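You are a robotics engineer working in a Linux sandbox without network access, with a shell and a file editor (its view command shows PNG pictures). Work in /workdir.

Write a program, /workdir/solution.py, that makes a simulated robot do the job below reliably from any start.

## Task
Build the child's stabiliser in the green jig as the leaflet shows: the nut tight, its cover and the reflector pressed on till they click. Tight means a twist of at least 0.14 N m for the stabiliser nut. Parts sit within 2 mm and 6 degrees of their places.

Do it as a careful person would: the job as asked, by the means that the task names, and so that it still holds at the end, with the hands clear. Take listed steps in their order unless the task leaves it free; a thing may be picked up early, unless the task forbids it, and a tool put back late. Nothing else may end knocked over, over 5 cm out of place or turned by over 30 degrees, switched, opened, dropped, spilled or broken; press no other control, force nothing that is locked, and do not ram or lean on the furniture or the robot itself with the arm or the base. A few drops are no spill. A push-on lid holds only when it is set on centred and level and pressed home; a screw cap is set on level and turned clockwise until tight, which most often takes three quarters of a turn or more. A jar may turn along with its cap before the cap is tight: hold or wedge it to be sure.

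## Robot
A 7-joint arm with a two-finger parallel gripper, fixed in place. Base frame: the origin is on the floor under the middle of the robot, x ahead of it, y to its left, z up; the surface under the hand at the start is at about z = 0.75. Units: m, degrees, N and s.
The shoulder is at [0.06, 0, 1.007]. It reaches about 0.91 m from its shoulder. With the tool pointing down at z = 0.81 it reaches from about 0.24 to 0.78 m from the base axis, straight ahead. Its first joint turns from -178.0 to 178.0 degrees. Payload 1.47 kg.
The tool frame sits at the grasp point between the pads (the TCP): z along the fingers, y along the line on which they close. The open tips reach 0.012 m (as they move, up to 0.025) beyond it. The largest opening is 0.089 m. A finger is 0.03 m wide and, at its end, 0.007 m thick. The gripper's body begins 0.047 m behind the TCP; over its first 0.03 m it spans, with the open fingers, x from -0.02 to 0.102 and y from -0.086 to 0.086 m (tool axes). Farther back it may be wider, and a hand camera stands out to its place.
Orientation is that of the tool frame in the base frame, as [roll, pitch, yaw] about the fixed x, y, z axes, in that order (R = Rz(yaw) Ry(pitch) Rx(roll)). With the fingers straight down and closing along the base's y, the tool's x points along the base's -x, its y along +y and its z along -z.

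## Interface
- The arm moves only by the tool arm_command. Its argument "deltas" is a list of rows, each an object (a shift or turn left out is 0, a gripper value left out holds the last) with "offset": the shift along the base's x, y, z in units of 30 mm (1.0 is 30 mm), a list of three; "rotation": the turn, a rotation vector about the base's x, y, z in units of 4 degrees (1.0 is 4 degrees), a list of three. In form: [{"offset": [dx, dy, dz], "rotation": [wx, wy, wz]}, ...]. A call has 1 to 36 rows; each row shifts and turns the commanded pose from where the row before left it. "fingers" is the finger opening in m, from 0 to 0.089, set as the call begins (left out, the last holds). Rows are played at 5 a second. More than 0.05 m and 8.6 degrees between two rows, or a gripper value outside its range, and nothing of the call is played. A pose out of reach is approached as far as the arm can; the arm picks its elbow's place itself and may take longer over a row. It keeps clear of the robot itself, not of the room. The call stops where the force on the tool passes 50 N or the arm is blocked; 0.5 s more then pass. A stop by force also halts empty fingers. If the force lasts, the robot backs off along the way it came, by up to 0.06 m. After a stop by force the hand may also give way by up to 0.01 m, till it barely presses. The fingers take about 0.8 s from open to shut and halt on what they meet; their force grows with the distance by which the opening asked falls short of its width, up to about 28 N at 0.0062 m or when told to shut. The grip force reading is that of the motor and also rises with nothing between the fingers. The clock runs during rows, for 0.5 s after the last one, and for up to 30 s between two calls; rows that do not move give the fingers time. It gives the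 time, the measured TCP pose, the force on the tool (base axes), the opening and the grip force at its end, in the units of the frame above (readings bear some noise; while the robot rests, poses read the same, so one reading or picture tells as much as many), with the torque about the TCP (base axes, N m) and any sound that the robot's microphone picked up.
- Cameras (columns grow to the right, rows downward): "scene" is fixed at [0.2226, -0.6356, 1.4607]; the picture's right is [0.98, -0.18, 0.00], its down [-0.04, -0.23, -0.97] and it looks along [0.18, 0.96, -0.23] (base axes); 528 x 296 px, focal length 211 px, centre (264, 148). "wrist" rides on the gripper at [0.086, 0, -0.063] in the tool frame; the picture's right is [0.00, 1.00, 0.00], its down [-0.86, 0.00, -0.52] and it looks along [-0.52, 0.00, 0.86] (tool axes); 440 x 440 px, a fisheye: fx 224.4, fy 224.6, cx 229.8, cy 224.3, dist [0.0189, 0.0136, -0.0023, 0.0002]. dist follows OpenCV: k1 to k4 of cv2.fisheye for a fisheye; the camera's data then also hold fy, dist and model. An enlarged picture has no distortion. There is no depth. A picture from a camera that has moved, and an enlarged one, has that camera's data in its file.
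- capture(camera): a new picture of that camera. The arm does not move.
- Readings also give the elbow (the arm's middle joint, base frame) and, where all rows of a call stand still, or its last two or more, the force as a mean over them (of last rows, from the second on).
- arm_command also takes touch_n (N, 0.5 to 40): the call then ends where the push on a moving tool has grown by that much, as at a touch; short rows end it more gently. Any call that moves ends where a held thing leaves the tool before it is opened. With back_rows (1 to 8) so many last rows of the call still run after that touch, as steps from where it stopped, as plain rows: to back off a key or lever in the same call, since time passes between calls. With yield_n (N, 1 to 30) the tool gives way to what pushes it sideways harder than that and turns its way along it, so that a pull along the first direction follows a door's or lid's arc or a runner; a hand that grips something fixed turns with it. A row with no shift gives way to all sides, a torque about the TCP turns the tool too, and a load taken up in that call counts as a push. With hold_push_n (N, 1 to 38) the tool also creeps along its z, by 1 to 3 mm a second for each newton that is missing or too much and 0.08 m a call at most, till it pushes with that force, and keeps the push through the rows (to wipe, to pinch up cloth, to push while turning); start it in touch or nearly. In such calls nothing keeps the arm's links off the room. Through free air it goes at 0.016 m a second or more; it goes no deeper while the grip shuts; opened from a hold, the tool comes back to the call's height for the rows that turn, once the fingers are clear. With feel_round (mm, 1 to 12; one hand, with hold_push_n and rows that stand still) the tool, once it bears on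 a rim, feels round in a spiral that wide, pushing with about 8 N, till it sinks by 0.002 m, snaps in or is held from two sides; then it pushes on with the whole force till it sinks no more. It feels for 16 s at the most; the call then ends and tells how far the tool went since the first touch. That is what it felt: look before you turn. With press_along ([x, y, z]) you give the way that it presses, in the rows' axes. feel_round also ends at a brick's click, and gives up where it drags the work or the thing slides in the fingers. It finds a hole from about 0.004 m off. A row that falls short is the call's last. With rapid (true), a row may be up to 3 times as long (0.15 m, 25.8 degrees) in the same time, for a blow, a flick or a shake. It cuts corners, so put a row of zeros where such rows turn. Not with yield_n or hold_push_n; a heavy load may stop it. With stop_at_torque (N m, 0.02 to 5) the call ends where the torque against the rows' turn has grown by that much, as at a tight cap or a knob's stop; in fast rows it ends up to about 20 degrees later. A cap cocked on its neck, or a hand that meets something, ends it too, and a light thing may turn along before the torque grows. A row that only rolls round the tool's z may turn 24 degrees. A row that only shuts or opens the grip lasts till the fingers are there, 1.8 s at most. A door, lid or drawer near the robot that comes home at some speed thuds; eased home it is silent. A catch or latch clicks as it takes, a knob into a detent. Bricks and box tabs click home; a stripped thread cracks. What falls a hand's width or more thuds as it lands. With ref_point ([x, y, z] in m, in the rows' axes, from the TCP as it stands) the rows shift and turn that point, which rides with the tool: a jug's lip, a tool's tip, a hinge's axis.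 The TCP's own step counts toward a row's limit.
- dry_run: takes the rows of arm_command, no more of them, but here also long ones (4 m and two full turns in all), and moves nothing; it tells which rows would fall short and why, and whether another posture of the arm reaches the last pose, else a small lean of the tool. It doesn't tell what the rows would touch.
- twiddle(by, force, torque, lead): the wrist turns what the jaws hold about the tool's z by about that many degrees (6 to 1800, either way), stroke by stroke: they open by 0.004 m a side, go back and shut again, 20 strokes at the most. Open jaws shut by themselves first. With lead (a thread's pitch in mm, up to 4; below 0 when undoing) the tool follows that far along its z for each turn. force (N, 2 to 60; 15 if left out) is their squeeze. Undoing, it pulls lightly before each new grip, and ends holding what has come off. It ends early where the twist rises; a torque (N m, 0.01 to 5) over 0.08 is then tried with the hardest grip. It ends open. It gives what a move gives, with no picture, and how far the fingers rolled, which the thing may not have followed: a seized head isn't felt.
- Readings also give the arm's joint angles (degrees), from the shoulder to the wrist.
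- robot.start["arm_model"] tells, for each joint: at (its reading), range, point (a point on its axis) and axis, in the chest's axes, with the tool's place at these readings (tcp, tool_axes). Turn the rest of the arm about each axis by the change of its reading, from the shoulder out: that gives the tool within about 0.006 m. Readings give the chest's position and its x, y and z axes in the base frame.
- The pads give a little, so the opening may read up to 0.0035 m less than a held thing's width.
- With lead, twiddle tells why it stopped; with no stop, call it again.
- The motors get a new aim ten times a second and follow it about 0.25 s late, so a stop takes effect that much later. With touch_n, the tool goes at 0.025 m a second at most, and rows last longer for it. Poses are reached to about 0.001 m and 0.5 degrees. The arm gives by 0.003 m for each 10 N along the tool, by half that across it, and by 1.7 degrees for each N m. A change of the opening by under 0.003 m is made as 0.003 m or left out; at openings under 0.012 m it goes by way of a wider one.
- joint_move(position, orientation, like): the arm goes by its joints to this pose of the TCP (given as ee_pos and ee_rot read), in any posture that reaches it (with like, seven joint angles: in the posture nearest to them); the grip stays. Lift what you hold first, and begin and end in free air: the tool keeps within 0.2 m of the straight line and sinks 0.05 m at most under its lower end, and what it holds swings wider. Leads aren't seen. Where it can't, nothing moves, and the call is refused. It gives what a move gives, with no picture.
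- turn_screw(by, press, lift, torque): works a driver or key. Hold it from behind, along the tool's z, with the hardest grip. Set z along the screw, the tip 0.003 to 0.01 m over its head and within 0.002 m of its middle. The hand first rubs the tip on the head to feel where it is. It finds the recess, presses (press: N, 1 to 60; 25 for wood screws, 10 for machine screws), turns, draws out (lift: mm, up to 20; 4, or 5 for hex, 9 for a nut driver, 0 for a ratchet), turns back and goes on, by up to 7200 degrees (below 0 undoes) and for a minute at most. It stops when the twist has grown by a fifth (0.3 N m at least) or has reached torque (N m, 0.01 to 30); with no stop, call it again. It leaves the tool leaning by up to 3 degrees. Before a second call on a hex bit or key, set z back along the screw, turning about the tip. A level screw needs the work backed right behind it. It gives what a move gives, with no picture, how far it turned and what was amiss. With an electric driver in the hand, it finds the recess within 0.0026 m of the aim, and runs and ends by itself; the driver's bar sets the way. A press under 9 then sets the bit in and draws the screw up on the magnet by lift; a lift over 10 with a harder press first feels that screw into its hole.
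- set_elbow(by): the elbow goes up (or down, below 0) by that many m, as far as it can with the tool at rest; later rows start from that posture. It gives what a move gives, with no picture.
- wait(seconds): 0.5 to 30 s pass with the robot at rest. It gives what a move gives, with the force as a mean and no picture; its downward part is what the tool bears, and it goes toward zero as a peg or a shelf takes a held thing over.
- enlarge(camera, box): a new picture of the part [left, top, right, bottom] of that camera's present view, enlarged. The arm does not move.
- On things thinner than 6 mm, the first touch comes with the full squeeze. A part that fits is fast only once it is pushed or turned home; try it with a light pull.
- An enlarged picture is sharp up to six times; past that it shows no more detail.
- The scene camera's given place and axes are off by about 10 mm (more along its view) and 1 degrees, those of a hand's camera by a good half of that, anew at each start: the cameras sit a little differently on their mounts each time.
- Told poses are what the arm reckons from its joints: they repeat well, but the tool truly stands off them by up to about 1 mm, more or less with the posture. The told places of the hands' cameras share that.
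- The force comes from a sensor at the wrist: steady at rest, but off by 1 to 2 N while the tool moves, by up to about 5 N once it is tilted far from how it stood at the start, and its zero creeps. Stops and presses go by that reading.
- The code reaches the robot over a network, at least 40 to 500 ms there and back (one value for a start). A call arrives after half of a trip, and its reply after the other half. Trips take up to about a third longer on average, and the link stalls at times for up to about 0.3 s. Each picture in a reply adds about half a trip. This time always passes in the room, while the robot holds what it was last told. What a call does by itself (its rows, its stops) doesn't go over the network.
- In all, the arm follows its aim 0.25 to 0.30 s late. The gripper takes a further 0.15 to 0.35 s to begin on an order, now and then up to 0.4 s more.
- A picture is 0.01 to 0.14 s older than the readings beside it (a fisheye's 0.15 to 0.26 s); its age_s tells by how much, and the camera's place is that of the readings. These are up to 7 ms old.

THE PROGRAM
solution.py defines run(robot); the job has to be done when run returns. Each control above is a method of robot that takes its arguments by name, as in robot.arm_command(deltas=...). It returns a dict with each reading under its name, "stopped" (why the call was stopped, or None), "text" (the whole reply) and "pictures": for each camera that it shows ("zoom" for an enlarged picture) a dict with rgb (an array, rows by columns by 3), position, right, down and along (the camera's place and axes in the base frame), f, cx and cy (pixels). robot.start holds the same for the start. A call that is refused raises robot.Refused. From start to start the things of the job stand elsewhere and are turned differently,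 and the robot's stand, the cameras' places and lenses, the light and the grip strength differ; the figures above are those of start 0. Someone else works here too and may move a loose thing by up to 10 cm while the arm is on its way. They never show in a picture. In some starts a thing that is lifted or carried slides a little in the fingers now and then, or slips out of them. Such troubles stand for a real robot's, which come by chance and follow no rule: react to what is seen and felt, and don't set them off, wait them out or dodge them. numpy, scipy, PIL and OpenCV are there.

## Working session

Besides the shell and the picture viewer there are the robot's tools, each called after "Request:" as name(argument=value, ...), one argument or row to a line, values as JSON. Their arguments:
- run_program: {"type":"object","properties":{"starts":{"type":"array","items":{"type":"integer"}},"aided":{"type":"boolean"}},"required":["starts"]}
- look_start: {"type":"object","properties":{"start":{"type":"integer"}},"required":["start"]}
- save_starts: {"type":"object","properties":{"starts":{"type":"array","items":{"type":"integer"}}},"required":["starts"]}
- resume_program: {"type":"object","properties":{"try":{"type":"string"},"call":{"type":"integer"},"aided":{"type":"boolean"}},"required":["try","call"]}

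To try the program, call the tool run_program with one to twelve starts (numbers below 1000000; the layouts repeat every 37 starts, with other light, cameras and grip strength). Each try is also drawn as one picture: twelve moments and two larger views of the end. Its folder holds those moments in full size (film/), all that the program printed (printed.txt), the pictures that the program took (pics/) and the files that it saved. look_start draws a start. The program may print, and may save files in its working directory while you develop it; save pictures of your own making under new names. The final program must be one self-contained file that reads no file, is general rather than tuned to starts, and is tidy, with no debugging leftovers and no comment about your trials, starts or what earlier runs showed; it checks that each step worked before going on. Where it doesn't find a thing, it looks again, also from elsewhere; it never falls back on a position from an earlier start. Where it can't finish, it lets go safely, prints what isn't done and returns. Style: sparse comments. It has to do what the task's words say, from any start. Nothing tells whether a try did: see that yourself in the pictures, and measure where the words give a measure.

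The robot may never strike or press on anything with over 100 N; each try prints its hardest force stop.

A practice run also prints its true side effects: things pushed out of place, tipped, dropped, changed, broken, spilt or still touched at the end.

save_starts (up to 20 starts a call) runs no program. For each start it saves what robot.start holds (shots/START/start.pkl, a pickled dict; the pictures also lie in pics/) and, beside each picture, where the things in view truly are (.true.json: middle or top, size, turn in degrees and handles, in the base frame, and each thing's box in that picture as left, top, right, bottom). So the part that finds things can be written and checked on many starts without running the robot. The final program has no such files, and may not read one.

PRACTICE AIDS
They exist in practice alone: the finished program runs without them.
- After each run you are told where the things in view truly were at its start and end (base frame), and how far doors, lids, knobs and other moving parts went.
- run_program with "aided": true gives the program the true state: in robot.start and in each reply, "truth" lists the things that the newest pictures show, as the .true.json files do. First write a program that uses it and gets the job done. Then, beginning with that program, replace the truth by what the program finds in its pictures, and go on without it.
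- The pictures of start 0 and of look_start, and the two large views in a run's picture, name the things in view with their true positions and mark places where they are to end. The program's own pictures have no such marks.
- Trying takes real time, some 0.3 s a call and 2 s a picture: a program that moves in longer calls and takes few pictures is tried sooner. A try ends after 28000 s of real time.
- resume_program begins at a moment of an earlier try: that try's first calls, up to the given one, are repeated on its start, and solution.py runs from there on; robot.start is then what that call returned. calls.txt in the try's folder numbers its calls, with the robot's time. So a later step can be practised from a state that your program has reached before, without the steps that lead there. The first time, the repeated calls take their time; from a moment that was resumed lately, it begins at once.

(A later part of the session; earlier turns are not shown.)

```bash
cd /workdir && cat src/c_things.py src/c_units.py src/d_site.py
```

```text
# ---------------------------------------------------------------- the things

# The jig's frame lies on the bench under the socket, with x towards the post.
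PLATE = Box((-42, 168), (-30, 30), (0, 8))
POST = Box((127, 143), (-19, 19), (8, 102))
BOSS_TOP = 18.0
BENCH_FRONT = -121.0
SCREWS = vec((-33, -21, 8), (-33, 21, 8), (159, -21, 8), (159, 21, 8))
JIG_POINTS = np.vstack([Box((-42, 168), (-30, 30), (8, 8)).skin(5), POST.skin(5), drum(20, 8, 13), drum(17, 13, BOSS_TOP)])


def socket_shape(eye):
    return np.vstack([ring(16.9, BOSS_TOP), hexagon(17.6, BOSS_TOP)])


def jig_shape(eye):
    corners = [(-41.7, -29.8, 7.8), (167.6, -29.8, 7.8), (167.6, 29.8, 7.8), (-41.7, 29.8, 7.8)]
    rim = np.vstack([line(corners[k - 1], corners[k], (14, 44)[k % 2]) for k in range(4)])
    foot = facing(rim, eye) * (1, 1, 0, 1, 1, 1)
    edges = np.vstack([socket_shape(eye), facing(rim, eye, 180), foot])
    return edges[~POST.hides(eye, edges[:, :3], 1.0)]


# The leaflet's frame lies in its sheet, at the middle of the lower edge, with y up the page.
SHEET = Box((-210, 210), (0, 306), (-2, 0))
SHEET_SLOPE = Frame((0, 0, 0), turn(60, 0, 0))
LEAFLET_FOOT = Box((-210, 210), (0, 196), (0, 2))
LEAFLET_POINTS = np.vstack([SHEET_SLOPE(Box((-210, 210), (0, 306), (1, 1)).skin(8)), Box((-210, 210), (160, 196), (2, 2)).skin(10)])


def sheet_shape(eye):
    corners = [(-210, 220, 0), (-210, 0, 0), (210, 0, 0), (210, 220, 0)]
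    edges = np.vstack([line(a, b, 40) for a, b in zip(corners, corners[1:])])
    return np.c_[SHEET_SLOPE(edges[:, :3]), edges[:, 3:] @ SHEET_SLOPE.R.T]


def greenness(view):
    red, yellow, _ = tints(view.smooth)
    return ramp(-red, 0.08, 0.2) * ramp(yellow, 0.0, 0.1)


def spot_jig(view, level):
    """The place of a green plate of the jig's size in a wide picture, which way round unknown."""
    points = ground((*view.eye.p[:2], level + 6), 0, 520, 520, 4.0)
    seen = view.shows(points)
    green = view.sample(greenness(view), view.project(points)) * seen
    bare = view.sample(ramp(tints(view.smooth)[0], 0.03, 0.09), view.project(points)) * seen
    best = (0.0, None)
    for yaw in range(0, 180, 4):
        x, y = np.abs(np.moveaxis(ground((0, 0, 0), -yaw, 132, 132, 4.0)[..., :2], -1, 0))
        inside, around = (x < 100) & (y < 27), (x < 122) & (y < 49) & ((x > 108) | (y > 35))
        score = cv2.filter2D(green, -1, inside / inside.sum()) * cv2.filter2D(bare, -1, around / around.sum())
        if score.max() > best[0]:
            middle = points.reshape(-1, 3)[score.argmax()]
            best = (score.max(), upright((*middle[:2], level), yaw))
    return best[1] if best[0] > 0.45 else None


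def spot_leaflet(view, near, bench_tint, reach, swing):
    """The leaflet's place, searched for round the frame given, or None."""
    red, yellow, light = tints(view.smooth)
    paper = ramp(red + yellow - sum(bench_tint[:2]), -0.12, -0.24) * ramp(red, -0.15, -0.08) * ramp(light - bench_tint[2], -0.5, -0.2)
    edges = sheet_shape(None)
    outward = np.cross(edges[:, 3:], SHEET_SLOPE.R[:, 2])
    scores, frames = [], [near]
    for step, turn_step in ((10, 3.0), (3, 1.0)):
        best, shifts = (0.0, frames[-1]), grid_of(reach, step)
        for angle in np.arange(-swing, swing + 0.1, turn_step):
            frame = frames[-1] * upright((0, 0, 0), angle)
            inner, outer = (view.sample(paper, view.project(frame(edges[::2, :3] + side * outward[::2]) + shifts[:, None]))
                            for side in (-step - 3, step + 3))
            score = (inner * (1 - outer)).mean(1)
            if score.max() > best[0]:
                best = (score.max(), frame.moved(shifts[score.argmax()]))
        scores.append(best[0])
        frames.append(best[1])
        reach, swing = 12, 3
    return fit([view], sheet_shape, frames[-1], (4, 4, 0, 0, 0, 1.5), (4, 2))[0] if max(scores) > 0.4 else None
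# A part's frame lies at the foot of its axis.
def bolt_shape(eye):
    head = hexagon(16.9, 6.4)
    head = head[~Box((-5, 5), (-5, 5), (6.4, 65)).hides(eye, head[:, :3])]
    return np.vstack([head, circles(eye, (4.0, 65, 90), (4.85, 64.1, 0)), flanks(4.9, 42, 62, eye)])


def washer_shape(eye):
    """The chamfers can be told from the rims only from the side."""
    if eye[2] > 0.93 * norm(eye):
        return circles(eye, (12.4, 2.3, 90), (5.5, 2.3, 90))
    return circles(eye, (12.0, 2.5, 90), (12.47, 1.9, 30), (12.47, 0.35, 0), (5.72, 2.5, 90), (5.33, 2.1, 150), (5.33, 0.35, 180))


def bush_shape(eye):
    return np.vstack([circles(eye, (5.28, 33.4, 135), (5.86, 34, 90), (7.1, 34, 90), (7.55, 33.5, 45), (7.55, 0.45, 0)), flanks(7.5, 8, 32, eye)])


def wheel_shape(eye):
    rim = ring(46.95, 21.0, 96)
    return np.vstack([ring(7.8, 32.8), ring(14.7, 33.0), rim[~Box((-14, 14), (-14, 14), (0, 33)).hides(eye, rim[:, :3])]])


def nut_shape(eye):
    return np.vstack([hexagon(16.9, 8.4), facing(hexagon(16.9, 0), eye), ring(5.3, 8.4, 32)])


def cover_shape(eye):
    return np.vstack([circles(eye, (11.95, 15.2, 180), (12.75, 0.4, 0)), flanks(12.85, 1, 13, eye)])


def reflector_shape(eye):
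    return circles(eye, (8.92, 15, 90), (10.62, 12.1, 32), (11.5, 11.65, 0), (11.5, 5.05, 0))


# The leg's frame lies under its bolt hole, with x towards the slot.
LEG_BEND = [(0, 0), (65, 0), (99, 36), (152, 36)]
REFLECTOR_HOLE = 42.0


def leg_shape(eye):
    edges = [ring(5.35, 4, 32), ring(2.8, 4, 16, x=REFLECTOR_HOLE), ring(12.9, 4, 24, 90, 270), ring(12.9, 40, 24, -90, 90, 152)]
    for (x0, z0), (x1, z1) in zip(LEG_BEND, LEG_BEND[1:]):
        edges += [line((x0, y, z0 + 4), (x1, y, z1 + 4), 16) for y in (-12.9, 12.9)]
    return np.vstack(edges)


LEG_BOXES = [Box((-13, 66), (-13, 13), (0, 4)), Box((97, 165), (-13, 13), (36, 40)),
             Box((0, 50), (-13, 13), (0, 4), Frame((65, 0, 0), turn(0, -46.6, 0)))]
LEG_REST = [Box((-8, 152), (-22, 22), (-20, -12)), Box((8, 32), (-22, 22), (-12, 0)), Box((122, 150), (-22, 22), (-12, 36))]
PEG_BOARD = [Box((-25, 25), (-25, 25), (-20, -10)), Box((-3, 3), (-3, 3), (-10, 4))]


class Kind:
    """A sort of part, made of drums or boxes; a period of 60 makes the first drum a hexagon. The fingers
    close to width round the point grip, and their lowest corner stays above low. It counts as seen when
    a picture shows the share bar of its outline."""

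    def __init__(self, name, stuffs, from_above, bar, width, grip, low, drums=(), boxes=(), bore=(0, 0), rims=(), period=0, two_way=False):
        self.name, self.stuffs, self.from_above, self.bar = name, stuffs, from_above, bar
        self.width, self.grip, self.low = width, vec(*grip), low
        self.drums, self.slabs, self.bore, self.period, self.two_way = drums, boxes, bore, period, two_way
        self.boxes = list(boxes) + [Box((-r, r), (-r, r), z) for r, *z in drums]
        self.body = np.vstack([box.skin() for box in boxes] + [drum(*size) for size in drums])
        self.middle = (self.body.min(0) + self.body.max(0)) / 2
        self.size = np.ptp(self.body, axis=0).max() / 2
        self.round = drums[period == 60:]
        edges = [ring(r, z, min(int(4 * r), 90)) for r, z in rims or [(r, z) for r, *ends in self.round for z in ends]]
        edges += [ring(bore[0], z, int(4 * bore[0])) for z in (0, bore[1])]
        if period == 60:
            radius, _, top = drums[0]
            edges += [hexagon(radius * 3 ** 0.5, z)[::2] for z in (0, top)]
            edges += [line(corner, corner + UP * top, 4) for corner in ring(radius, 0, 6)[:, :3]]
        if boxes:
            edges += [from_above(None), from_above(None) - (0, 0, 4, 0, 0, 0)]
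        self.edges = np.vstack(edges)

    def contains(self, points):
        r, z = np.hypot(points[..., 0], points[..., 1]), points[..., 2]
        inside = [(r < radius - (0.2, 1.4)[(radius, low, high) not in self.round]) & (z > low - 0.01) & (z < high + 0.01)
                  for radius, low, high in self.drums] + [box.distance(points) < -0.2 for box in self.slabs]
        return np.any(inside, 0) & ~((r < self.bore[0] + 0.1) & (z < self.bore[1] + 0.1))

    def outline(self, eye):
        """All the edges that the eye sees."""
        edges = np.vstack([self.edges] + [flanks(r, low, high, eye, int((high - low) / 2)) for r, low, high in self.round])
        way = (eye - self.middle) / norm(eye - self.middle)
        return edges[~self.contains(edges[:, None, :3] + np.geomspace(0.7, 2 * self.size, 16)[:, None] * way).any(1)]

    def shape(self, eye):
        """From above, only the edges that show best."""
        away = eye - self.grip
        return self.from_above(eye) if away[2] > 0.3 * norm(away) else self.outline(eye)


BOLT = Kind("bolt", ["steel", "tinted"], bolt_shape, 0.6, 10, (0, 0, 52), 34, [(9.8, 0, 6.4), (5, 6.4, 65)], period=60)
WASHER = Kind("washer", ["steel", "tinted"], washer_shape, 0.55, 25, (0, 0, 2.5), -2, [(12.5, 0, 2.5)], bore=(5.4, 2.5), two_way=True)
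BUSH = Kind("bush", ["brass"], bush_shape, 0.55, 15, (0, 0, 24), 10, [(7.5, 0, 34)], bore=(5.3, 34), two_way=True)
WHEEL = Kind("wheel", ["pink"], wheel_shape, 0.55, 30, (0, 0, 28), 21, [(58, 0, 21), (15, 21, 33)], bore=(7.8, 33))
# Between hub and rim the wheel is sunk.
RECESS, RECESS_FLOOR = 44.0, 13.8
WHEEL.body = np.vstack([WHEEL.body[norm(WHEEL.body[:, :2]) > RECESS], drum(15, RECESS_FLOOR, 33), ring(RECESS, 21, 120)[:, :3],
                        *(ring(r, RECESS_FLOOR, int(r))[:, :3] for r in (22, 30, 38))])
LEG = Kind("leg", ["steel"], leg_shape, 0.4, 26, (58, 0, 2), -7, boxes=LEG_BOXES, period=360)
NUT = Kind("nut", ["steel", "tinted"], nut_shape, 0.62, 17, (0, 0, 5.5), 1.6, [(9.8, 0, 8.4)], bore=(5.3, 8.4), period=60, two_way=True)
COVER = Kind("cover", ["black", "steel"], cover_shape, 0.7, 26, (0, 0, 9), 2, [(12.9, 0, 15), (1, 15, 18)], bore=(10.5, 14))
REFLECTOR = Kind("reflector", ["orange", "black", "steel"], reflector_shape, 0.7, 23, (0, 0, 10), 6, [(2.6, 0, 5), (11.5, 5, 12.2), (9.5, 12.2, 14.8)],
                 rims=[(2.5, 0), (11.5, 5.05), (11.5, 11.65), (10.62, 12.1), (8.92, 15)])


class Part:
    def __init__(self, kind, frame, fallen=False):
        self.kind, self.frame, self.fallen = kind, frame, fallen

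    @property
    def middle(self):
        return self.frame(self.kind.middle)

    def points(self):
        return self.frame(self.kind.body)


def colours(view, bench_tint, boxes):
    """Maps of how well each pixel of an enlarged picture shows each stuff, and of what is in sight."""
    red, yellow, light = (tint - bench for tint, bench in zip(tints(view.smooth), bench_tint))
    grey = ramp(red + yellow, -0.13, -0.25) * ramp(red, -0.36, -0.27) * ramp(red, 0.05, -0.03)
    maps = {"steel": grey * ramp(light, -0.85, -0.45), "black": grey * ramp(light, -0.25, -0.5),
            "pink": ramp(red, 0.1, 0.25) * ramp(yellow, -0.2, -0.35), "orange": ramp(red, 0.02, 0.1) * ramp(yellow, 0.26, 0.4),
            "brass": ramp(yellow, 0.15, 0.35) * ramp(red, 0.4, 0.3), "dark": ramp(light, -0.7, -1.3),
            "tinted": ramp(yellow, -0.08, -0.16) * ramp(red, 0.4, 0.28) * ramp(red, -0.42, -0.33) * ramp(light, -0.9, -0.6),
            "green": greenness(view), "bench": ramp(np.abs(red + yellow), 0.2, 0.1) * ramp(np.abs(red), 0.12, 0.07) * ramp(light, -1.1, -0.8)}
    maps.update({"no " + name: 1 - shade for name, shade in maps.items()})
    pixels = np.dstack(np.meshgrid(*[np.arange(2.0, size, 4) for size in view.rgb.shape[1::-1]]))
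    in_sight = cv2.erode(view.shows(view.eye.p + view.ray(pixels) * 2000, boxes, 3.0).astype(np.float32), np.ones((3, 3)))
    return maps, cv2.resize(in_sight, view.rgb.shape[1::-1])


def rings(z, *radii):
    return np.vstack([ring(r, z, 10)[:, :3] for r in radii])


def bars(x0, x1, y, z0, z1=None):
    return np.vstack([line((x0, side, z0), (x1, side, z0 if z1 is None else z1), 6)[:, :3] for side in (-y, y)])


# The stuffs that show above the spot where a part stands; the leg's spot lies under its flat end.
MARKS = {
    BOLT: [("steel", rings(65, 2)), ("steel", rings(6.4, 7)), ("no steel", rings(6, 14)), ("no steel", rings(65, 9))],
    WASHER: [("steel", rings(2.5, 7.5, 10.5)), ("no steel", rings(2.5, 3.5)), ("no steel", rings(2.5, 15.5))],
    BUSH: [("brass", rings(34, 6.3)), ("dark", rings(34, 3)), ("no dark", rings(34, 6.8)), ("no brass", rings(34, 11))],
    WHEEL: [("pink", rings(33, 11)), ("pink", rings(21, 44)), ("steel", rings(21, 52)), ("no pink", rings(21, 52))],
    LEG: [("steel", bars(-45, 15, 8, 4)), ("steel", bars(45, 110, 9, 40)), ("steel", bars(15, 49, 7, 4, 40)),
          ("no steel", bars(-50, 15, 18, 4)), ("no steel", bars(50, 110, 18, 40)),
          ("no steel", bars(66, 102, 1, 40)), ("no steel", rings(4, 2) - (50, 0, 0))],
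    NUT: [("steel", rings(8.4, 7)), ("no steel", rings(8.4, 3)), ("no steel", rings(8.4, 12))],
    COVER: [("black", rings(16, 4, 9)), ("no black", rings(12, 17))],
    REFLECTOR: [("orange", rings(15, 3, 8)), ("no orange", rings(15, 13))],
}


# The leans at which a part stays on level ground.
RESTS = {BOLT: (0, 94), WASHER: (0,), BUSH: (0, 90), WHEEL: (0,), LEG: (), NUT: (0, 90), COVER: (0, 90, 180), REFLECTOR: (0, 29, 180)}


class Sight:
    """An enlarged picture sorted into stuffs."""

    def __init__(self, view, bench_tint, boxes):
        self.view = view
        self.maps, self.in_sight = colours(view, bench_tint, boxes)

    def read(self, stuff, points):
        """How much of the stuff shows at the points, and whether they are in sight."""
        pixels = self.view.project(points)
        return self.view.sample(self.maps[stuff], pixels), self.view.sample(self.in_sight, pixels)

    def beside(self, known, margin):
        """A map of what is in sight and not among the known points."""
        image = self.in_sight.copy()
        radii = np.clip(margin * self.view.focal[0] / norm(known - self.view.eye.p), 1, 40).astype(int).tolist()
        for pixel, radius in zip(np.clip(self.view.project(known), -999, 999).astype(int).tolist(), radii):
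            cv2.circle(image, pixel, radius, 0, -1)
        return image

    def evidence(self, kind, known):
        """A map that is 1 where the part's stuff shows, -1 on plain ground and 0 on known things."""
        free = self.beside(known, 4)
        own = np.max([self.maps[stuff] * (self.in_sight if stuff in ("pink", "orange") else free) for stuff in kind.stuffs], 0)
        plain = np.max([self.maps[stuff] for stuff in ("bench", "green", "pink") if stuff not in kind.stuffs], 0)
        return (own - plain * (1 - own) * self.in_sight).astype(np.float32)

    def likeness(self, marks, spots, R):
        score, sure = np.ones(len(spots)), np.ones(len(spots))
        for stuff, points in marks:
            shade, seen = self.read(stuff, spots[:, None] + points @ R.T)
            score *= (shade * seen).sum(1) / (seen.sum(1) + 1e-6)
            sure = np.minimum(sure, ramp(seen.mean(1), 0.5, 0.9))
        return score, sure


def spot_parts(sights, kind, spots):
    """Scores and frames of the likeliest places of an upright part among the spots."""
    stuff, points = MARKS[kind][0]
< truncated lines 282-363 >
...ield rank(views, kind.outline, frames, shifts, boxes, 0.6, 0.3)[0]


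def find_pose(sights, kind, guess, known, boxes, floor):
    """The frame of a part that lies anyhow near the guess, from several views, and the share of its outline found."""
    views, shade = [sight.view for sight in sights], shader(sights, kind, known)
    fits, spin = [(0.0, 0.0, None)], 15 * bool(kind.period)

    def lens_agrees(sight, frame):
        front = frame.local(sight.view.eye.p)[2] > 10
        orange = sight.read("orange", frame(rings(14 if front else 5, 4, 8)))[0].mean()
        return orange if front else 1 - orange

    def judge(frame, slack, axes, bonus=1.0):
        frame, support = max((fit(views, kind.outline, frame, slack, reaches, boxes, axes)
                              for reaches in ((2.5, 1.5, 1.0, 0.6, 0.4), (0.8, 0.6, 0.5, 0.4))), key=lambda f: f[1])
        points = frame(kind.body)
        merit = (support - 0.25) * sum(len(view.outline(kind.outline, frame, boxes)) for view in views) * (0.6 + shade(points).mean())
        height = (points - floor(points))[:, 2].min()
        borne = ramp(height, -12, -5) * ramp(min(height, cKDTree(known).query(points)[0].min()), 35, 22)
        if kind is REFLECTOR:
            merit *= 0.2 + np.mean([lens_agrees(sight, frame) for sight in sights])
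        fits.append((merit * bonus * borne, support * borne, frame))

    for frame in resting_poses(views, shade, kind, guess, boxes, floor):
        judge(frame, (3, 3, 0.15, 0, 0, 8 * bool(kind.period or frame.lean % 180 > 1)), np.eye(3), 1.25)
        judge(frame, (3, 3, 3, 10, 10, spin), frame.R)
    for frames in rough_poses(shade, kind, guess, floor(guess - 1000)[2]):
        if max(fits, key=lambda f: f[0])[1] > 0.65:
            break
        tried = []
        for frame in rank(views, kind.outline, frames, cube_of(6, 1.2), boxes, 0.8, 0.3):
            if len(tried) < 8 and all(norm(turn_of(frame.R @ other.R.T)) > 12 if kind is LEG else frame.R[:, 2] @ other.R[:, 2] < 0.985
                                      for other in tried):
                tried.append(frame)
                judge(frame, (3, 3, 3, 10, 10, spin), frame.R)
    _, support, frame = max(fits, key=lambda f: f[0])
    if support and kind.two_way and frame.lean > 90:
        frame = frame * Frame(2 * kind.middle, turn(0, 180, 0))
    if support > 0.3 and frame.lean < 45:
        frame, support = max((frame, support), fit(views, kind.shape, frame, (1, 1, 1, 4, 4, spin / 5), (0.8, 0.5, 0.3), boxes, frame.R), key=lambda f: f[1])
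    return frame, support and support * ramp(shade(frame(kind.body)).mean(), -0.1, 0.25)
# ---------------------------------------------------------------- the workplace

class Site:
    """What stands where, and how the hand gets round it."""

    def __init__(self, robot):
        self.arm = Arm(robot)
        self.camera = Camera(self.arm)
        self.level = 750.0
        self.jig = self.leaflet = self.bench_tint = None
        self.loose = []
        self.built = []
        self.stands = []
        self.clutter = self.bulk = np.zeros((0, 3))

    # -- keeping clear

    def screens(self):
        """What may hide a loose part."""
        boxes = [box.at(part.frame) for part in self.built if part.kind is not WHEEL for box in part.kind.boxes]
        return [SHEET.at(self.leaflet * SHEET_SLOPE), POST.at(self.jig)] + boxes

    def obstacles(self, without=()):
        points = [self.leaflet(LEAFLET_POINTS), self.jig(JIG_POINTS), self.bulk] + [box.skin() for box in self.stands]
        return np.vstack(points + [part.points() for part in self.loose + self.built if part not in without])

    def clearance(self, tool, gap, points, load=()):
        """The least distance, up to 25, from the hand and what it holds to the points and the bench."""
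        middles, halves = half_hand(round(gap))
        heights = tool(middles)[:, 2] - halves @ np.abs(tool.R[2]) - self.level
        heights[:2] += 10
        least = min(25, heights.min(), norm(points - self.arm.wrist_point(tool)).min(initial=200) - 65)
        local = tool.local(points)
        near = local[(np.abs(local - (23, 0, -138)) < (105, 105, 185)).all(1)]
        near[:, 1] = np.abs(near[:, 1])
        least = box_distance(near[:, None], middles, halves).min(initial=least)
        for box in load:
            height = tool(box.frame(box.middle))[2] - box.half @ np.abs(tool.R[2] @ box.frame.R) - self.level
            least = min(height, box.distance(local).min(initial=least))
        return least

    def peril(self, tool, box):
        """Grows with the chance that a thing which slips here rolls off the bench."""
        _, inward, height = self.jig.local(tool(box.frame(box.middle)))
        scatter = 12 + max(height - 35, 0)
        return scatter / (scatter + max(inward - BENCH_FRONT, 0))

    def route(self, start, goal, load, points):
        """A way to the goal that rises only where something is in the way, or None. A load is kept low and away from the edge."""
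        arm, ends, step = self.arm, [start, goal], 20 if load else 26
        room = [self.clearance(end, arm.gap, points, load) - 1.5 for end in ends]

        def free(pose):
            need = [r + 0.2 * norm((pose.p - end.p)[:2]) + 0.3 * norm(turn_of(pose.R @ end.R.T)) for r, end in zip(room, ends)]
            if min(norm((pose.p - end.p)[:2]) for end in ends) < 1:
                need = [n - np.clip(r - 2, 0, 14) for n, r in zip(need, room)]
            return (arm.reaches(pose, 16) or min(norm((pose.p - end.p)[:2]) for end in ends) < 30) \
                and self.clearance(pose, arm.gap, points, load) > min(14, *need)

        def lifted(pose, z):
            return pose if any(pose is end and z == end.p[2] for end in ends) else arm.pulled_in(pose.moved(UP * (z - pose.p[2])))

        def lowest(pose):
            floor = min(end.p[2] for end in ends) if load and pose not in ends else pose.p[2]
            return next((z for z in np.arange(floor, self.level + 450, 7) if pose in ends or free(lifted(pose, z))), np.inf)

        ways = []
        for front in (np.inf, 0, -30, -50, -70) if load else (np.inf, 0, -50):
            stops = [start] + [end.moved(self.jig.R[:, 1] * (front - self.jig.local(end.p)[1]))
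                               for end in ends if self.jig.local(end.p)[1] > front + 10] + [goal]
            track = [start] + [pose for a, b in zip(stops, stops[1:]) for pose in arm.between(a, b, step)]
            heights, k = np.array([lowest(pose) for pose in track]), np.arange(len(track))
            heights = (heights - 1.5 * step * np.maximum(np.abs(k - k[:, None]) - 1, 0)).max(1)
            for extra in (0, 15, 40, 80) if np.isfinite(heights).all() else ():
                stops = [start] + [lifted(pose, z + extra) for pose, z in zip(track, heights)] + [goal]
                way = [pose for a, b in zip(stops, stops[1:]) for pose in arm.between(a, b, step + 1, 8.3)]
                if all(free(pose) for pose in way):
                    ways.append((sum(self.peril(pose, load[0]) if load else 4 for pose in way) + (not load) * max(pose.p[2] for pose in way), way))
                    break
        return min(ways, key=lambda way: way[0])[1] if ways else None

    def way_out(self, end, load, points):
        """The poses of a short move from the end to where the hand has room to rise."""
        arm = self.arm
        need = min(self.clearance(end, arm.gap, points, load) - 1.5, 4)
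        for length, swing, rise, heading in product((0, 25, 50, 80, 120), (0, 25, -25, 50, -50), (20, 0, 60), range(0, 360, 30)):
            out = arm.pulled_in(Frame(upright(end.p, heading)(length, 0, rise), turn(0, 0, swing) @ end.R))
            if (length or not heading) and arm.reaches(out, 16) \
                    and all(self.clearance(arm.pulled_in(out.moved(UP * up)), arm.gap, points, load) > 16 for up in range(0, 300, 20)):
                way = arm.between(end, out, 8, 4)
                if all(self.clearance(pose, arm.gap, points, load) > need for pose in way):
                    return [end] + way
        raise Trouble("the hand is hemmed in")

    def way_to(self, goal, load=()):
        points = np.vstack([self.obstacles(), self.clutter])
        if self.clearance(goal, self.arm.gap, points, load) < -0.5:
            raise Trouble("something is in the hand's way")
        way = self.route(self.arm.tool, goal, load, points)
        if way:
            return way
        first, last = (self.way_out(end, load, points) for end in (self.arm.tool, goal))
        way = self.route(first[-1], last[-1], load, points)
        if not way:
            raise Trouble("there is no free way for the hand")
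        return first[1:] + way + last[-2::-1]

    def go(self, goal, load=()):
        arm = self.arm
        if not load and arm.tangled():
            arm.shift(UP * max(5, self.level + 330 - arm.tool.p[2]))
            self.swing_over(self.jig(0, -60, 0))
        way = self.way_to(goal, load)
        rows = 7 if max(tool_angles(pose)[1] for pose in way) > 40 else 34
        for k in range(0, len(way), rows):
            arm.raise_elbow()
            if not arm.follow(way[k:k + rows]):
                break
        if norm(arm.tool.p - goal.p) + norm(turn_of(arm.tool.R @ goal.R.T)) > 8 or arm.reply["stopped"]:
            raise Trouble("the move ended early")

    def viewpoint(self, point, height, aside=(0, 0, 0)):
        """A pose from which the camera looks down on the point."""
        arm, mount, points = self.arm, self.camera.mount, self.obstacles()
        over, options = upright(point + UP * height + aside, bearing(point - arm.shoulder)), []
        for pull, side, roll, tilt in product(range(0, 281, 35), (0, 60, -60), range(-135, 136, 30), (0, 15, 30)):
            eye = over(-pull, side, 0)
            R = tool_frame(eye, over.yaw - roll, tilt).R
            tool = Frame(eye - R @ mount.p, R)
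            sight = tool.R.T @ (point - eye)
            off_best = np.degrees(np.arccos(sight @ turn(0, -16, 0)[:, 2] / norm(sight)))
            if off_best < 32 and arm.reaches(tool):
                options.append((pull + 2 * abs(side) + 3 * off_best + 0.3 * abs(arm.wrist_roll(tool) - arm.wrist_roll(arm.tool)), len(options), eye, tool))
        for screens in (self.screens(), self.screens()[:1]):
            for _, _, eye, tool in sorted(options):
                if not any(box.hides(eye, point, 8) for box in screens) and self.clearance(tool, arm.gap, points) > 20:
                    return tool
        raise Trouble("there is no place to look from")

    # -- finding the jig

    def find_jig(self):
        arm, camera = self.arm, self.camera
        arm.shift(UP * max(5, self.level + 370 - arm.tool.p[2]), fingers=OPEN / 1000)
        first = np.clip(bearing(arm.tool.p - arm.shoulder), -60, 60)
        headings = sorted(np.arange(-100, 101, 40), key=lambda h: abs(h - first))
        for heading in [first] + headings:
            self.swing_over(upright(arm.shoulder, heading)(420, 0, 0))
            plate = spot_jig(camera.wide(), self.level)
            if plate is None:
                continue
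            self.swing_over(plate.p)
            wide = camera.wide()
            plate = spot_jig(wide, self.level)
            if plate is None:
                continue
            view = camera.close(plate.p, 125)
            ways = [search(view, jig_shape, spins(plate * upright((-63 * side, 0, 0), 90 - 90 * side), range(-4, 5)), grid_of(12, 1))
                    for side in (1, -1)]
            sockets = [fit([view], socket_shape, way, (3, 3, 5, 0, 0, 2), (2, 1))[1] for way in ways]
            self.jig = fit([view], jig_shape, ways[int(np.argmax(sockets))], (3, 3, 5, 0, 0, 2), (2, 1))[0]
            if max(sockets) > 0.5:
                self.read_bench(wide)
                self.find_leaflet(wide)
                return
        raise Trouble("the jig was not found")

    def swing_over(self, point):
        out = point - self.arm.shoulder
        spot = upright((*self.arm.shoulder[:2], self.level + 360), bearing(out))(np.clip(np.hypot(*out[:2]) - 60, 340, 520), 0, 0)
        self.arm.swing_to(tool_frame(spot, bearing(out), 20))
        self.arm.rest()

    def read_bench(self, view):
        strip = ground(self.jig(0, -60, 0), self.jig.yaw, 180, 25, 5)
        self.bench_tint = np.median(np.array(tints(view.sample(view.smooth, view.project(strip))))[:, view.shows(strip)], axis=1)

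    def find_leaflet(self, view):
        self.leaflet = spot_leaflet(view, self.leaflet or self.jig * upright((60, 120, 0)), self.bench_tint, 130, 27)
        if self.leaflet is None:
            raise Trouble("the leaflet was not found")

    def calibrate(self):
        """Finds the jig's place and the camera's mount error together, from views all round."""
        views, points = [], self.obstacles()
        stations = [(60, 10, (30, -50, 210), 125), (120, 0, (0, -30, 160), 70), (180, 28, (10, 0, 170), 70),
                    (180, 0, (0, 0, 135), 60), (180, -18, (20, -10, 200), 125), (235, 0, (0, -10, 140), 60),
                    (-50, 0, (-20, -30, 170), 70), (0, 20, (-40, -30, 170), 70)]
        poses = [(tool_frame(self.jig(place), self.jig.yaw + yaw, tilt), radius) for yaw, tilt, place, radius in stations]
        for tool, radius in sorted(poses, key=lambda pose: self.arm.wrist_roll(pose[0])):
            if self.arm.reaches(tool) and self.clearance(tool, self.arm.gap, points) > 22:
                self.go(tool)
                views.append(self.camera.close(self.jig(radius - 55, 0, 12), radius))
        if len(views) < 4:
            raise Trouble("too few views of the jig")
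        seen = []
        for view in views:
            way = search(view, jig_shape, spins(self.jig, range(-2, 3)), grid_of(20, 0.8))
            seen.append(fit([view], jig_shape, way, (3, 3, 6, 1, 1, 2), (2.5, 1.2, 0.6))[0])

        def unpack(x):
            return (self.jig.moved(x[:3]) * upright((0, 0, 0), x[3]), Frame(x[4:7], turn(*x[7:])))

        x = np.zeros(10)
        for reach in (1.0, 0.6, 0.4, 0.3):
            pairs = [match(view, jig_shape, way, reach) for view, way in zip(views, seen)]

            def misses(x):
                jig, error = unpack(x)
                return np.concatenate([softened(miss(jig, view.told * error), reach) * weight
                                       for view, (miss, weight) in zip(views, pairs)] + [x[4:7] / 20, x[7:] / 3])

            x = least_squares(misses, x, method="lm").x
            jig, error = unpack(x)
            for view in views:
                view.eye = view.told * error
            seen = [fit([view], jig_shape, jig, (0.4, 0.4, 0.4, 0, 0, 0), (0.6,))[0] for view in views]
        self.jig, self.camera.error, self.level = jig, error, jig.p[2]
        self.leaflet = self.leaflet.moved(UP * (self.level - self.leaflet.p[2]))
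        if np.median([norm(way.p - jig.p) for way in seen]) > 0.8:
            raise Trouble("the views of the jig do not agree")
```

```bash
cd /workdir && sed -n 195,290p src/c_units.py; cat src/e_find.py
```

```text
            shade, seen = self.read(stuff, spots[:, None] + points @ R.T)
            score *= (shade * seen).sum(1) / (seen.sum(1) + 1e-6)
            sure = np.minimum(sure, ramp(seen.mean(1), 0.5, 0.9))
        return score, sure


def spot_parts(sights, kind, spots):
    """Scores and frames of the likeliest places of an upright part among the spots."""
    stuff, points = MARKS[kind][0]
    probe, headings, origin = (UP * 4, range(0, 360, 4), (-50, 0, 0)) if kind is LEG else (points[0], (0,), (0, 0, 0))
    hints = [sight.read(stuff, spots + probe) for sight in sights]
    near = spots[sum(shade * seen for shade, seen in hints) > 0.3 * sum(seen for _, seen in hints) + 0.1][:30000]
    found = []
    for heading in headings if len(near) else ():
        scores, sure = np.moveaxis([sight.likeness(MARKS[kind], near, turn(0, 0, heading)) for sight in sights], 1, 0)
        score = (scores * sure).sum(0) / np.maximum(sure.sum(0), 1)
        for _ in range(5):
            best = score.argmax()
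            if score[best] > 0.15:
                found.append((score[best], upright(near[best], heading) * Frame(origin)))
            score[norm(near - near[best]) < 15] = 0
    return sorted(found, key=lambda find: -find[0])


def blobs(sight, kind, known, level):
    """The places, at about that level, of patches that may be the part, and whether they are of its main stuff."""
    view, alike = sight.view, sight.evidence(kind, known) > 0.5
    for main, image in ((True, alike & (sight.maps[kind.stuffs[0]] > 0.5)), (False, alike)):
        patches = cv2.morphologyEx(image.astype(np.uint8), cv2.MORPH_OPEN, np.ones((3, 3)))
        _, _, stats, middles = cv2.connectedComponentsWithStats(cv2.morphologyEx(patches, cv2.MORPH_CLOSE, np.ones((5, 5))))
        for (_, _, wide, high, area), way in zip(stats[1:], view.ray(middles[1:])):
            point = view.eye.p + way * (level - view.eye.p[2]) / way[2]
            scale = view.scale(point)
            if area / scale ** 2 > 5 * kind.size and max(wide, high) / scale < 2.7 * kind.size + 4:
                yield point, main


def attitudes(kind):
    """The turns in which a part may have come to lie."""
    if kind is LEG:
        return np.array([turn(0, 0, yaw) @ turn(0, pitch, 0) @ turn(roll, 0, 0)
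                         for yaw, pitch, roll in product(range(0, 360, 5), range(-28, 29, 7), (0, 18, -18, 90, -90, 180))])
    lowest = 0.5 if kind is WHEEL else -0.3 if kind is BOLT else -0.1 if kind.two_way else -1
    leans = np.degrees(np.arccos(np.linspace(1, lowest, int(min(0.75 * kind.size ** 2, 600) * (1 - lowest)))))
    return np.array([turn(0, 0, 137.5 * k) @ turn(0, lean, 0) @ turn(0, 0, roll)
                     for k, lean in enumerate(leans) for roll in range(0, 60, 20 if kind is NUT else 60)])


def shader(sights, kind, known):
    """A function that tells how much points in space look like the part, in the mean of the views."""
    maps = [(sight.view, sight.evidence(kind, known)) for sight in sights]
    return lambda points: np.mean([view.sample(image, view.project(points[None])) for view, image in maps], 0)[0]


def rough_poses(shade, kind, guess, level):
    """For each patch of space near the guess that looks like the part in all views, the frames that fill it best."""
    step, reach = 1.2 + kind.size / 30, kind.size + 22
    corner = vec(*guess[:2] - reach - 2 * kind.size, level - 2 * kind.size)
    shape = ((vec(*guess[:2] + reach + 2 * kind.size, level + 120 + 2 * kind.size) - corner) / step).astype(int)
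    cells = corner + step * np.indices(shape).reshape(3, -1).T
    inside = (np.abs(cells - vec(*guess[:2], level + 60)) < (reach + kind.size, reach + kind.size, 64)).all(1)
    volume = np.full(len(cells), -1, np.float32)
    volume[inside] = np.concatenate([shade(chunk) for chunk in np.array_split(cells[inside], 40)])
    cells = cells[(volume > 0.55) & (norm((cells - guess)[:, :2]) < reach) & (cells[:, 2] > level)]
    strides, centre, turns = (shape[1] * shape[2], shape[2], 1), kind.body.mean(0), attitudes(kind)
    bodies = np.round((kind.body[::len(kind.body) // 60 + 1] - centre) @ turns.transpose(0, 2, 1) / step).astype(int) @ strides
    for _ in range(3):
        if len(cells) < 10:
            return
        crowd = cKDTree(cells).query_ball_point(cells, min(kind.size, 12), return_length=True)
        middle = cells[np.argmax(crowd * np.exp(-(2 * norm((cells - guess)[:, :2]) / reach) ** 2))]
        for _ in range(6):
            middle = cells[norm(cells - middle) < 1.3 * kind.size].mean(0)
        cells = cells[norm(cells - middle) > 1.2 * kind.size]
        places = middle + cube_of(kind.size / 4 - 3, step)
        indices = np.round((places - corner) / step).astype(int) @ strides
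        fills = np.array([volume[indices[:, None] + body].mean(1) for body in bodies]) - norm(places - middle) / kind.size / 10
        yield [Frame(places[fills[k].argmax()] - turns[k] @ centre, turns[k]) for k in np.argsort(-fills.max(1))[:200]]


def resting_poses(views, shade, kind, guess, boxes, floor):
    """For each way in which the part can rest on level ground, the frame near the guess that suits the views best."""
    spots = floor(guess + grid_of(kind.size / 2 + 22, 1.0))
    for lean in RESTS[kind]:
        turns = [turn(0, 0, yaw) @ turn(0, lean, 0) for yaw in (range(0, 360, 8) if lean % 180 else range(0, kind.period or 1, 8))]
        frames = [Frame(guess - R @ kind.middle * (1, 1, 0) - UP * (kind.body @ R[2]).min(), R) for R in turns]
        shifts = spots - guess
        fills = np.mean([shade(point + shifts) for frame in frames[::9] for point in frame(kind.body[::len(kind.body) // 20])], 0)
        shifts = shifts[fills > 0.6 * fills.max()]
        if len(shifts):
            yield rank(views, kind.outline, frames, shifts, boxes, 0.6, 0.3)[0]


def find_pose(sights, kind, guess, known, boxes, floor):
    """The frame of a part that lies anyhow near the guess, from several views, and the share of its outline found."""
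    views, shade = [sight.view for sight in sights], shader(sights, kind, known)
# ---------------------------------------------------------------- finding the parts

STATIONS = [(-380, 40), (-270, 190), (-250, 10), (-110, -10), (30, -30), (170, -30), (300, -10), (450, 0), (380, 150)]
FAR_STATIONS = [(560, -20), (540, 150), (-480, 0), (-440, 220)]
STANDS = {WASHER: PEG_BOARD, LEG: LEG_REST}
STAND_HEIGHT = 20.0


class Finder(Site):
    def __init__(self, robot):
        super().__init__(robot)
        self.last_seen = {}
        self.bare = np.zeros((0, 4))
        self.looks = 0
        self.finds = []

    def on_ground(self, points):
        """The points put down on the bench or on what stands there."""
        points = points * (1, 1, 0) + UP * self.level
        heights = self.level + 8 * (PLATE.at(self.jig).distance(points + UP) < 0)
        for wheel in (part.frame.p for part in self.built if part.kind is WHEEL):
            away = norm((points - wheel)[..., :2])
            heights = np.where(away < 56, wheel[2] + np.where(away < RECESS, RECESS_FLOOR, 21), heights)
        return points + UP * (heights - self.level)[..., None]

    def on_stand(self, part):
        return part.kind in STANDS and part.frame.lean < 8 and abs(part.frame.p[2] - self.level - STAND_HEIGHT) < 4 \
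            and PLATE.at(self.jig).distance(part.frame.p) > 25

    def note(self, part):
        self.loose.append(part)
        if self.on_stand(part):
            self.stands += [box.at(part.frame) for box in STANDS[part.kind]]

    def forget(self, part):
        self.loose.remove(part)
        self.last_seen[part.kind] = part.middle

    def known(self):
        """Points on the parts whose places are known, of the wheel only on its tyre."""
        return np.vstack([self.jig(SCREWS)] + [part.frame(part.kind.body[(part.kind is not WHEEL) | (norm(part.kind.body[:, :2]) > 46)])
                                               for part in self.loose + self.built])

    def sight(self, view):
        return Sight(view, self.bench_tint, self.screens())

    def look_from(self, point, height, aside, radius):
        """A picture of the point from above and a shift aside, or None where the hand cannot get."""
        try:
            self.go(self.viewpoint(point, height, aside))
        except Trouble:
            return None
        return self.camera.close(point, radius)

    def look_round(self, point, radius):
        """Pictures of the point from three sides."""
        self.looks += 1
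        asides = [upright((0, 0, 0), self.jig.yaw + 120 * k + 50 * self.looks)(70, 0, 0) for k in range(3)]
        return [view for view in (self.look_from(point, 115 + 1.25 * radius, aside, radius) for aside in asides) if view]

    def look_at(self, part, margin=9):
        return self.camera.close(part.middle, part.kind.size * 1.1 + margin)

    def survey(self, wanted):
        """Looks over the whole bench and lists the loose parts that stand as they are meant to."""
        self.arm.fingers(OPEN)
        views = []
        for station in sorted(STATIONS, reverse=self.jig.local(self.arm.tool.p)[0] > 30):
            views.append(self.look_from(self.jig(*station, 0), 330, np.zeros(3), 175))
            if station[0] == 30 and views[-1]:
                self.find_leaflet(self.camera.wide())
        sights = [self.sight(view) for view in views if view]
        if len(sights) < 4:
            raise Trouble("too few views of the bench")
        self.loose = []
        for kind in dict.fromkeys(wanted):
            self.detect(sights, kind, wanted.count(kind))
        self.map_bench(sights)
        for cover in [part for part in self.loose if part.kind is COVER]:  # from afar, an upturned reflector looks the same
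            with suppress(Trouble):
                self.measure(cover)

    def detect(self, sights, kind, count):
        spots = ground(self.jig(0, 90, 0), self.jig.yaw, 540, 215, 3 if kind.size > 40 else 1.5)
        found = spot_parts(sights, kind, self.on_ground(spots))
        if kind in STANDS:
            found += [(score * 1.4, frame) for score, frame in spot_parts(sights, kind, spots + UP * STAND_HEIGHT)]
        for _, frame in sorted(found, key=lambda find: -find[0]):
            part = Part(kind, frame)
            alike = [other for other in self.loose + self.built if other.kind is kind]
            if count and all(norm((part.middle - other.middle)[:2]) > 20 for other in alike):
                self.note(part)
                count -= 1

    def map_bench(self, sights):
        """Notes how wide the bench is bare at each spot, and what else lies about; big things count as tall."""
        step, self.bulk = 3.0, np.zeros((0, 3))
        known, spots = self.obstacles(), ground(self.jig(0, 90, 0), self.jig.yaw, 540, 215, step)

        def shows_bench(points):
            return np.max([np.prod(sight.read("bench", points), 0) for sight in sights], 0) > 0.5

        def apart(points, others):
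            return cKDTree(others[:, :2]).query(points[..., :2])[0]

        bare = cv2.medianBlur(shows_bench(spots).astype(np.uint8), 3)
        under_parts = apart(spots, np.vstack([self.jig.p] + [part.points() for part in self.loose])) < 10
        self.bare = np.dstack([spots, cv2.distanceTransform(bare | under_parts, cv2.DIST_L2, 5) * step])[::3, ::3].reshape(-1, 4)
        clutter, bulk = [], [self.bulk]
        for sight in sights:
            strange = sight.view.sample(sight.beside(known, 10) * sight.maps["no bench"].astype(np.float32), sight.view.project(spots)) > 0.5
            strange &= (self.jig.local(spots)[..., 1] > BENCH_FRONT + 30) & (LEAFLET_FOOT.at(self.leaflet).distance(spots) > 8)
            _, patches, stats, _ = cv2.connectedComponentsWithStats(cv2.morphologyEx(strange.astype(np.uint8), cv2.MORPH_OPEN, np.ones((4, 4))))
            clutter.append(((patches > 0) & (bare == 0))[::2, ::2])
            big = spots[::2, ::2][((patches > 0) & (stats[patches, 4] * step ** 2 > 2500))[::2, ::2]]
            for height in (20, 50, 80) if len(big) else ():
                points = big + (sight.view.eye.p - big) * height / (sight.view.eye.p[2] - self.level)
                bulk.append(points[~shows_bench(points[None])[0]])
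        self.clutter = spots[::2, ::2][np.any(clutter, 0)] + UP * 12
        self.bulk = np.unique(np.round(np.vstack(bulk) / 6), axis=0) * 6

    def free_spots(self, kind):
        """Bare spots well away from other things, the assembly and the bench's edge; the roomy and near ones first."""
        spots, local = self.bare[:, :3], self.jig.local(self.bare[:, :3])
        room = np.minimum(self.bare[:, 3], cKDTree(self.obstacles()[:, :2]).query(spots[:, :2])[0]) - min(kind.size, 45)
        away = norm((spots - self.arm.shoulder)[:, :2])
        cost = norm(spots - self.arm.tool.p) - 12 * np.minimum(room, 45) + 4 * np.maximum(-40 - local[:, 1], 0)
        cost[(room < 5) | (local[:, 1] < BENCH_FRONT + 50) | (norm(local[:, :2]) < 100 + kind.size) | (away < 330) | (away > 640)] = np.inf
        chosen = []
        while len(chosen) < 6 and np.isfinite(cost.min()):
            chosen.append(spots[cost.argmin()])
            cost[norm(spots - chosen[-1]) < 45] = np.inf
        return chosen

    def seek(self, kind):
        """Looks for a part however it lies, first where it was last seen and then all over the bench.
        A find that has led nowhere before counts for less."""
        self.arm.fingers(OPEN)
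        near = self.last_seen.get(kind, self.jig.p) * (1, 1, 0) + UP * self.level
        finds = [(0.33, None)]
        for spot in self.suspects(kind, near):
            part, support = self.locate(kind, spot)
            if part:
                before = sum(norm(part.middle - find) < 6 for find in self.finds)
                finds.append((support - min(0.06 * before, max(0, support - 0.36)), part))
                if finds[-1][0] > (0.4 if kind is WHEEL else 0.5):
                    break
        _, part = max(finds, key=lambda find: find[0])
        if part:
            self.finds.append(part.middle)
            self.note(part)
        return part

    def suspects(self, kind, near):
        """Goes from view to view and gives each new spot at which something of the part's colour shows."""
        stations = sorted((self.jig(*station, 0) for station in STATIONS + FAR_STATIONS), key=lambda station: norm(station - near))
        tried = []
        for place in [near] * 3 + stations:
            self.looks += 1
            view = self.look_from(place, 330, upright((0, 0, 0), 137 * self.looks)(70, 0, 0), 175)
            spots = blobs(self.sight(view), kind, self.known(), self.level + 8) if view else ()
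            for spot, _ in sorted(spots, key=lambda spot: norm(spot[0] - near) - 150 * spot[1]):
                if self.jig.local(spot)[1] > BENCH_FRONT - 10 and norm((spot - self.arm.shoulder)[:2]) < 900 \
                        and norm(spot - place) < 180 and all(norm(spot - other) > 20 for other in tried):
                    tried.append(spot)
                    yield self.on_ground(spot)

    def locate(self, kind, spot):
        sights = [self.sight(view) for view in self.look_round(spot + UP * 10, kind.size * 1.2 + 30)]
        frame, support = find_pose(sights, kind, spot, self.known(), self.screens(), self.on_ground) if len(sights) > 1 else (None, 0)
        return frame and Part(kind, frame, fallen=True), support

    def measure(self, part):
        """Takes a close look at a loose part, to find exactly where it is; gives the picture."""
        kind, screens = part.kind, self.screens()
        self.go(self.viewpoint(part.middle + UP * 5, 170))
        view = self.look_at(part, 24 if part.fallen else 18)
        frames, angles = [part.frame], (0,)

        def best_of(frames):
            starts = [search(view, kind.shape, spins(frame, angles, frame(kind.middle)), grid_of(5, 0.3), screens) for frame in frames]
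            fits = [fit([view], kind.shape, frame, (2, 2, 0.3, 0, 0, 3 * bool(kind.period)), boxes=screens) for frame in starts]
            return max(fits, key=lambda f: f[1], default=(None, 0))

        if not part.fallen:
            spots = ground(part.middle, 0, 16 + kind.size / 3, 16 + kind.size / 3, 1.0)
            spots = spots * (1, 1, 0) + UP * (self.level + STAND_HEIGHT) if self.on_stand(part) else self.on_ground(spots)
            frames += [frame for _, frame in spot_parts([self.sight(view)], kind, spots)[:1]]
            angles = {0: (0,), 60: range(0, 60, 4), 360: range(-9, 10)}[kind.period]
        frame, support = best_of(frames)
        if support < (0.33 if part.fallen else kind.bar):
            self.forget(part)
            if part.fallen:  # it may have rolled on
                frame, support = best_of(resting_poses([view], shader([self.sight(view)], kind, self.known()), kind, part.middle, screens, self.on_ground))
            if support < kind.bar:
                raise Trouble(f"the {kind.name} is not where it seemed to be")
            self.note(part)
        part.frame = frame
        return view
```

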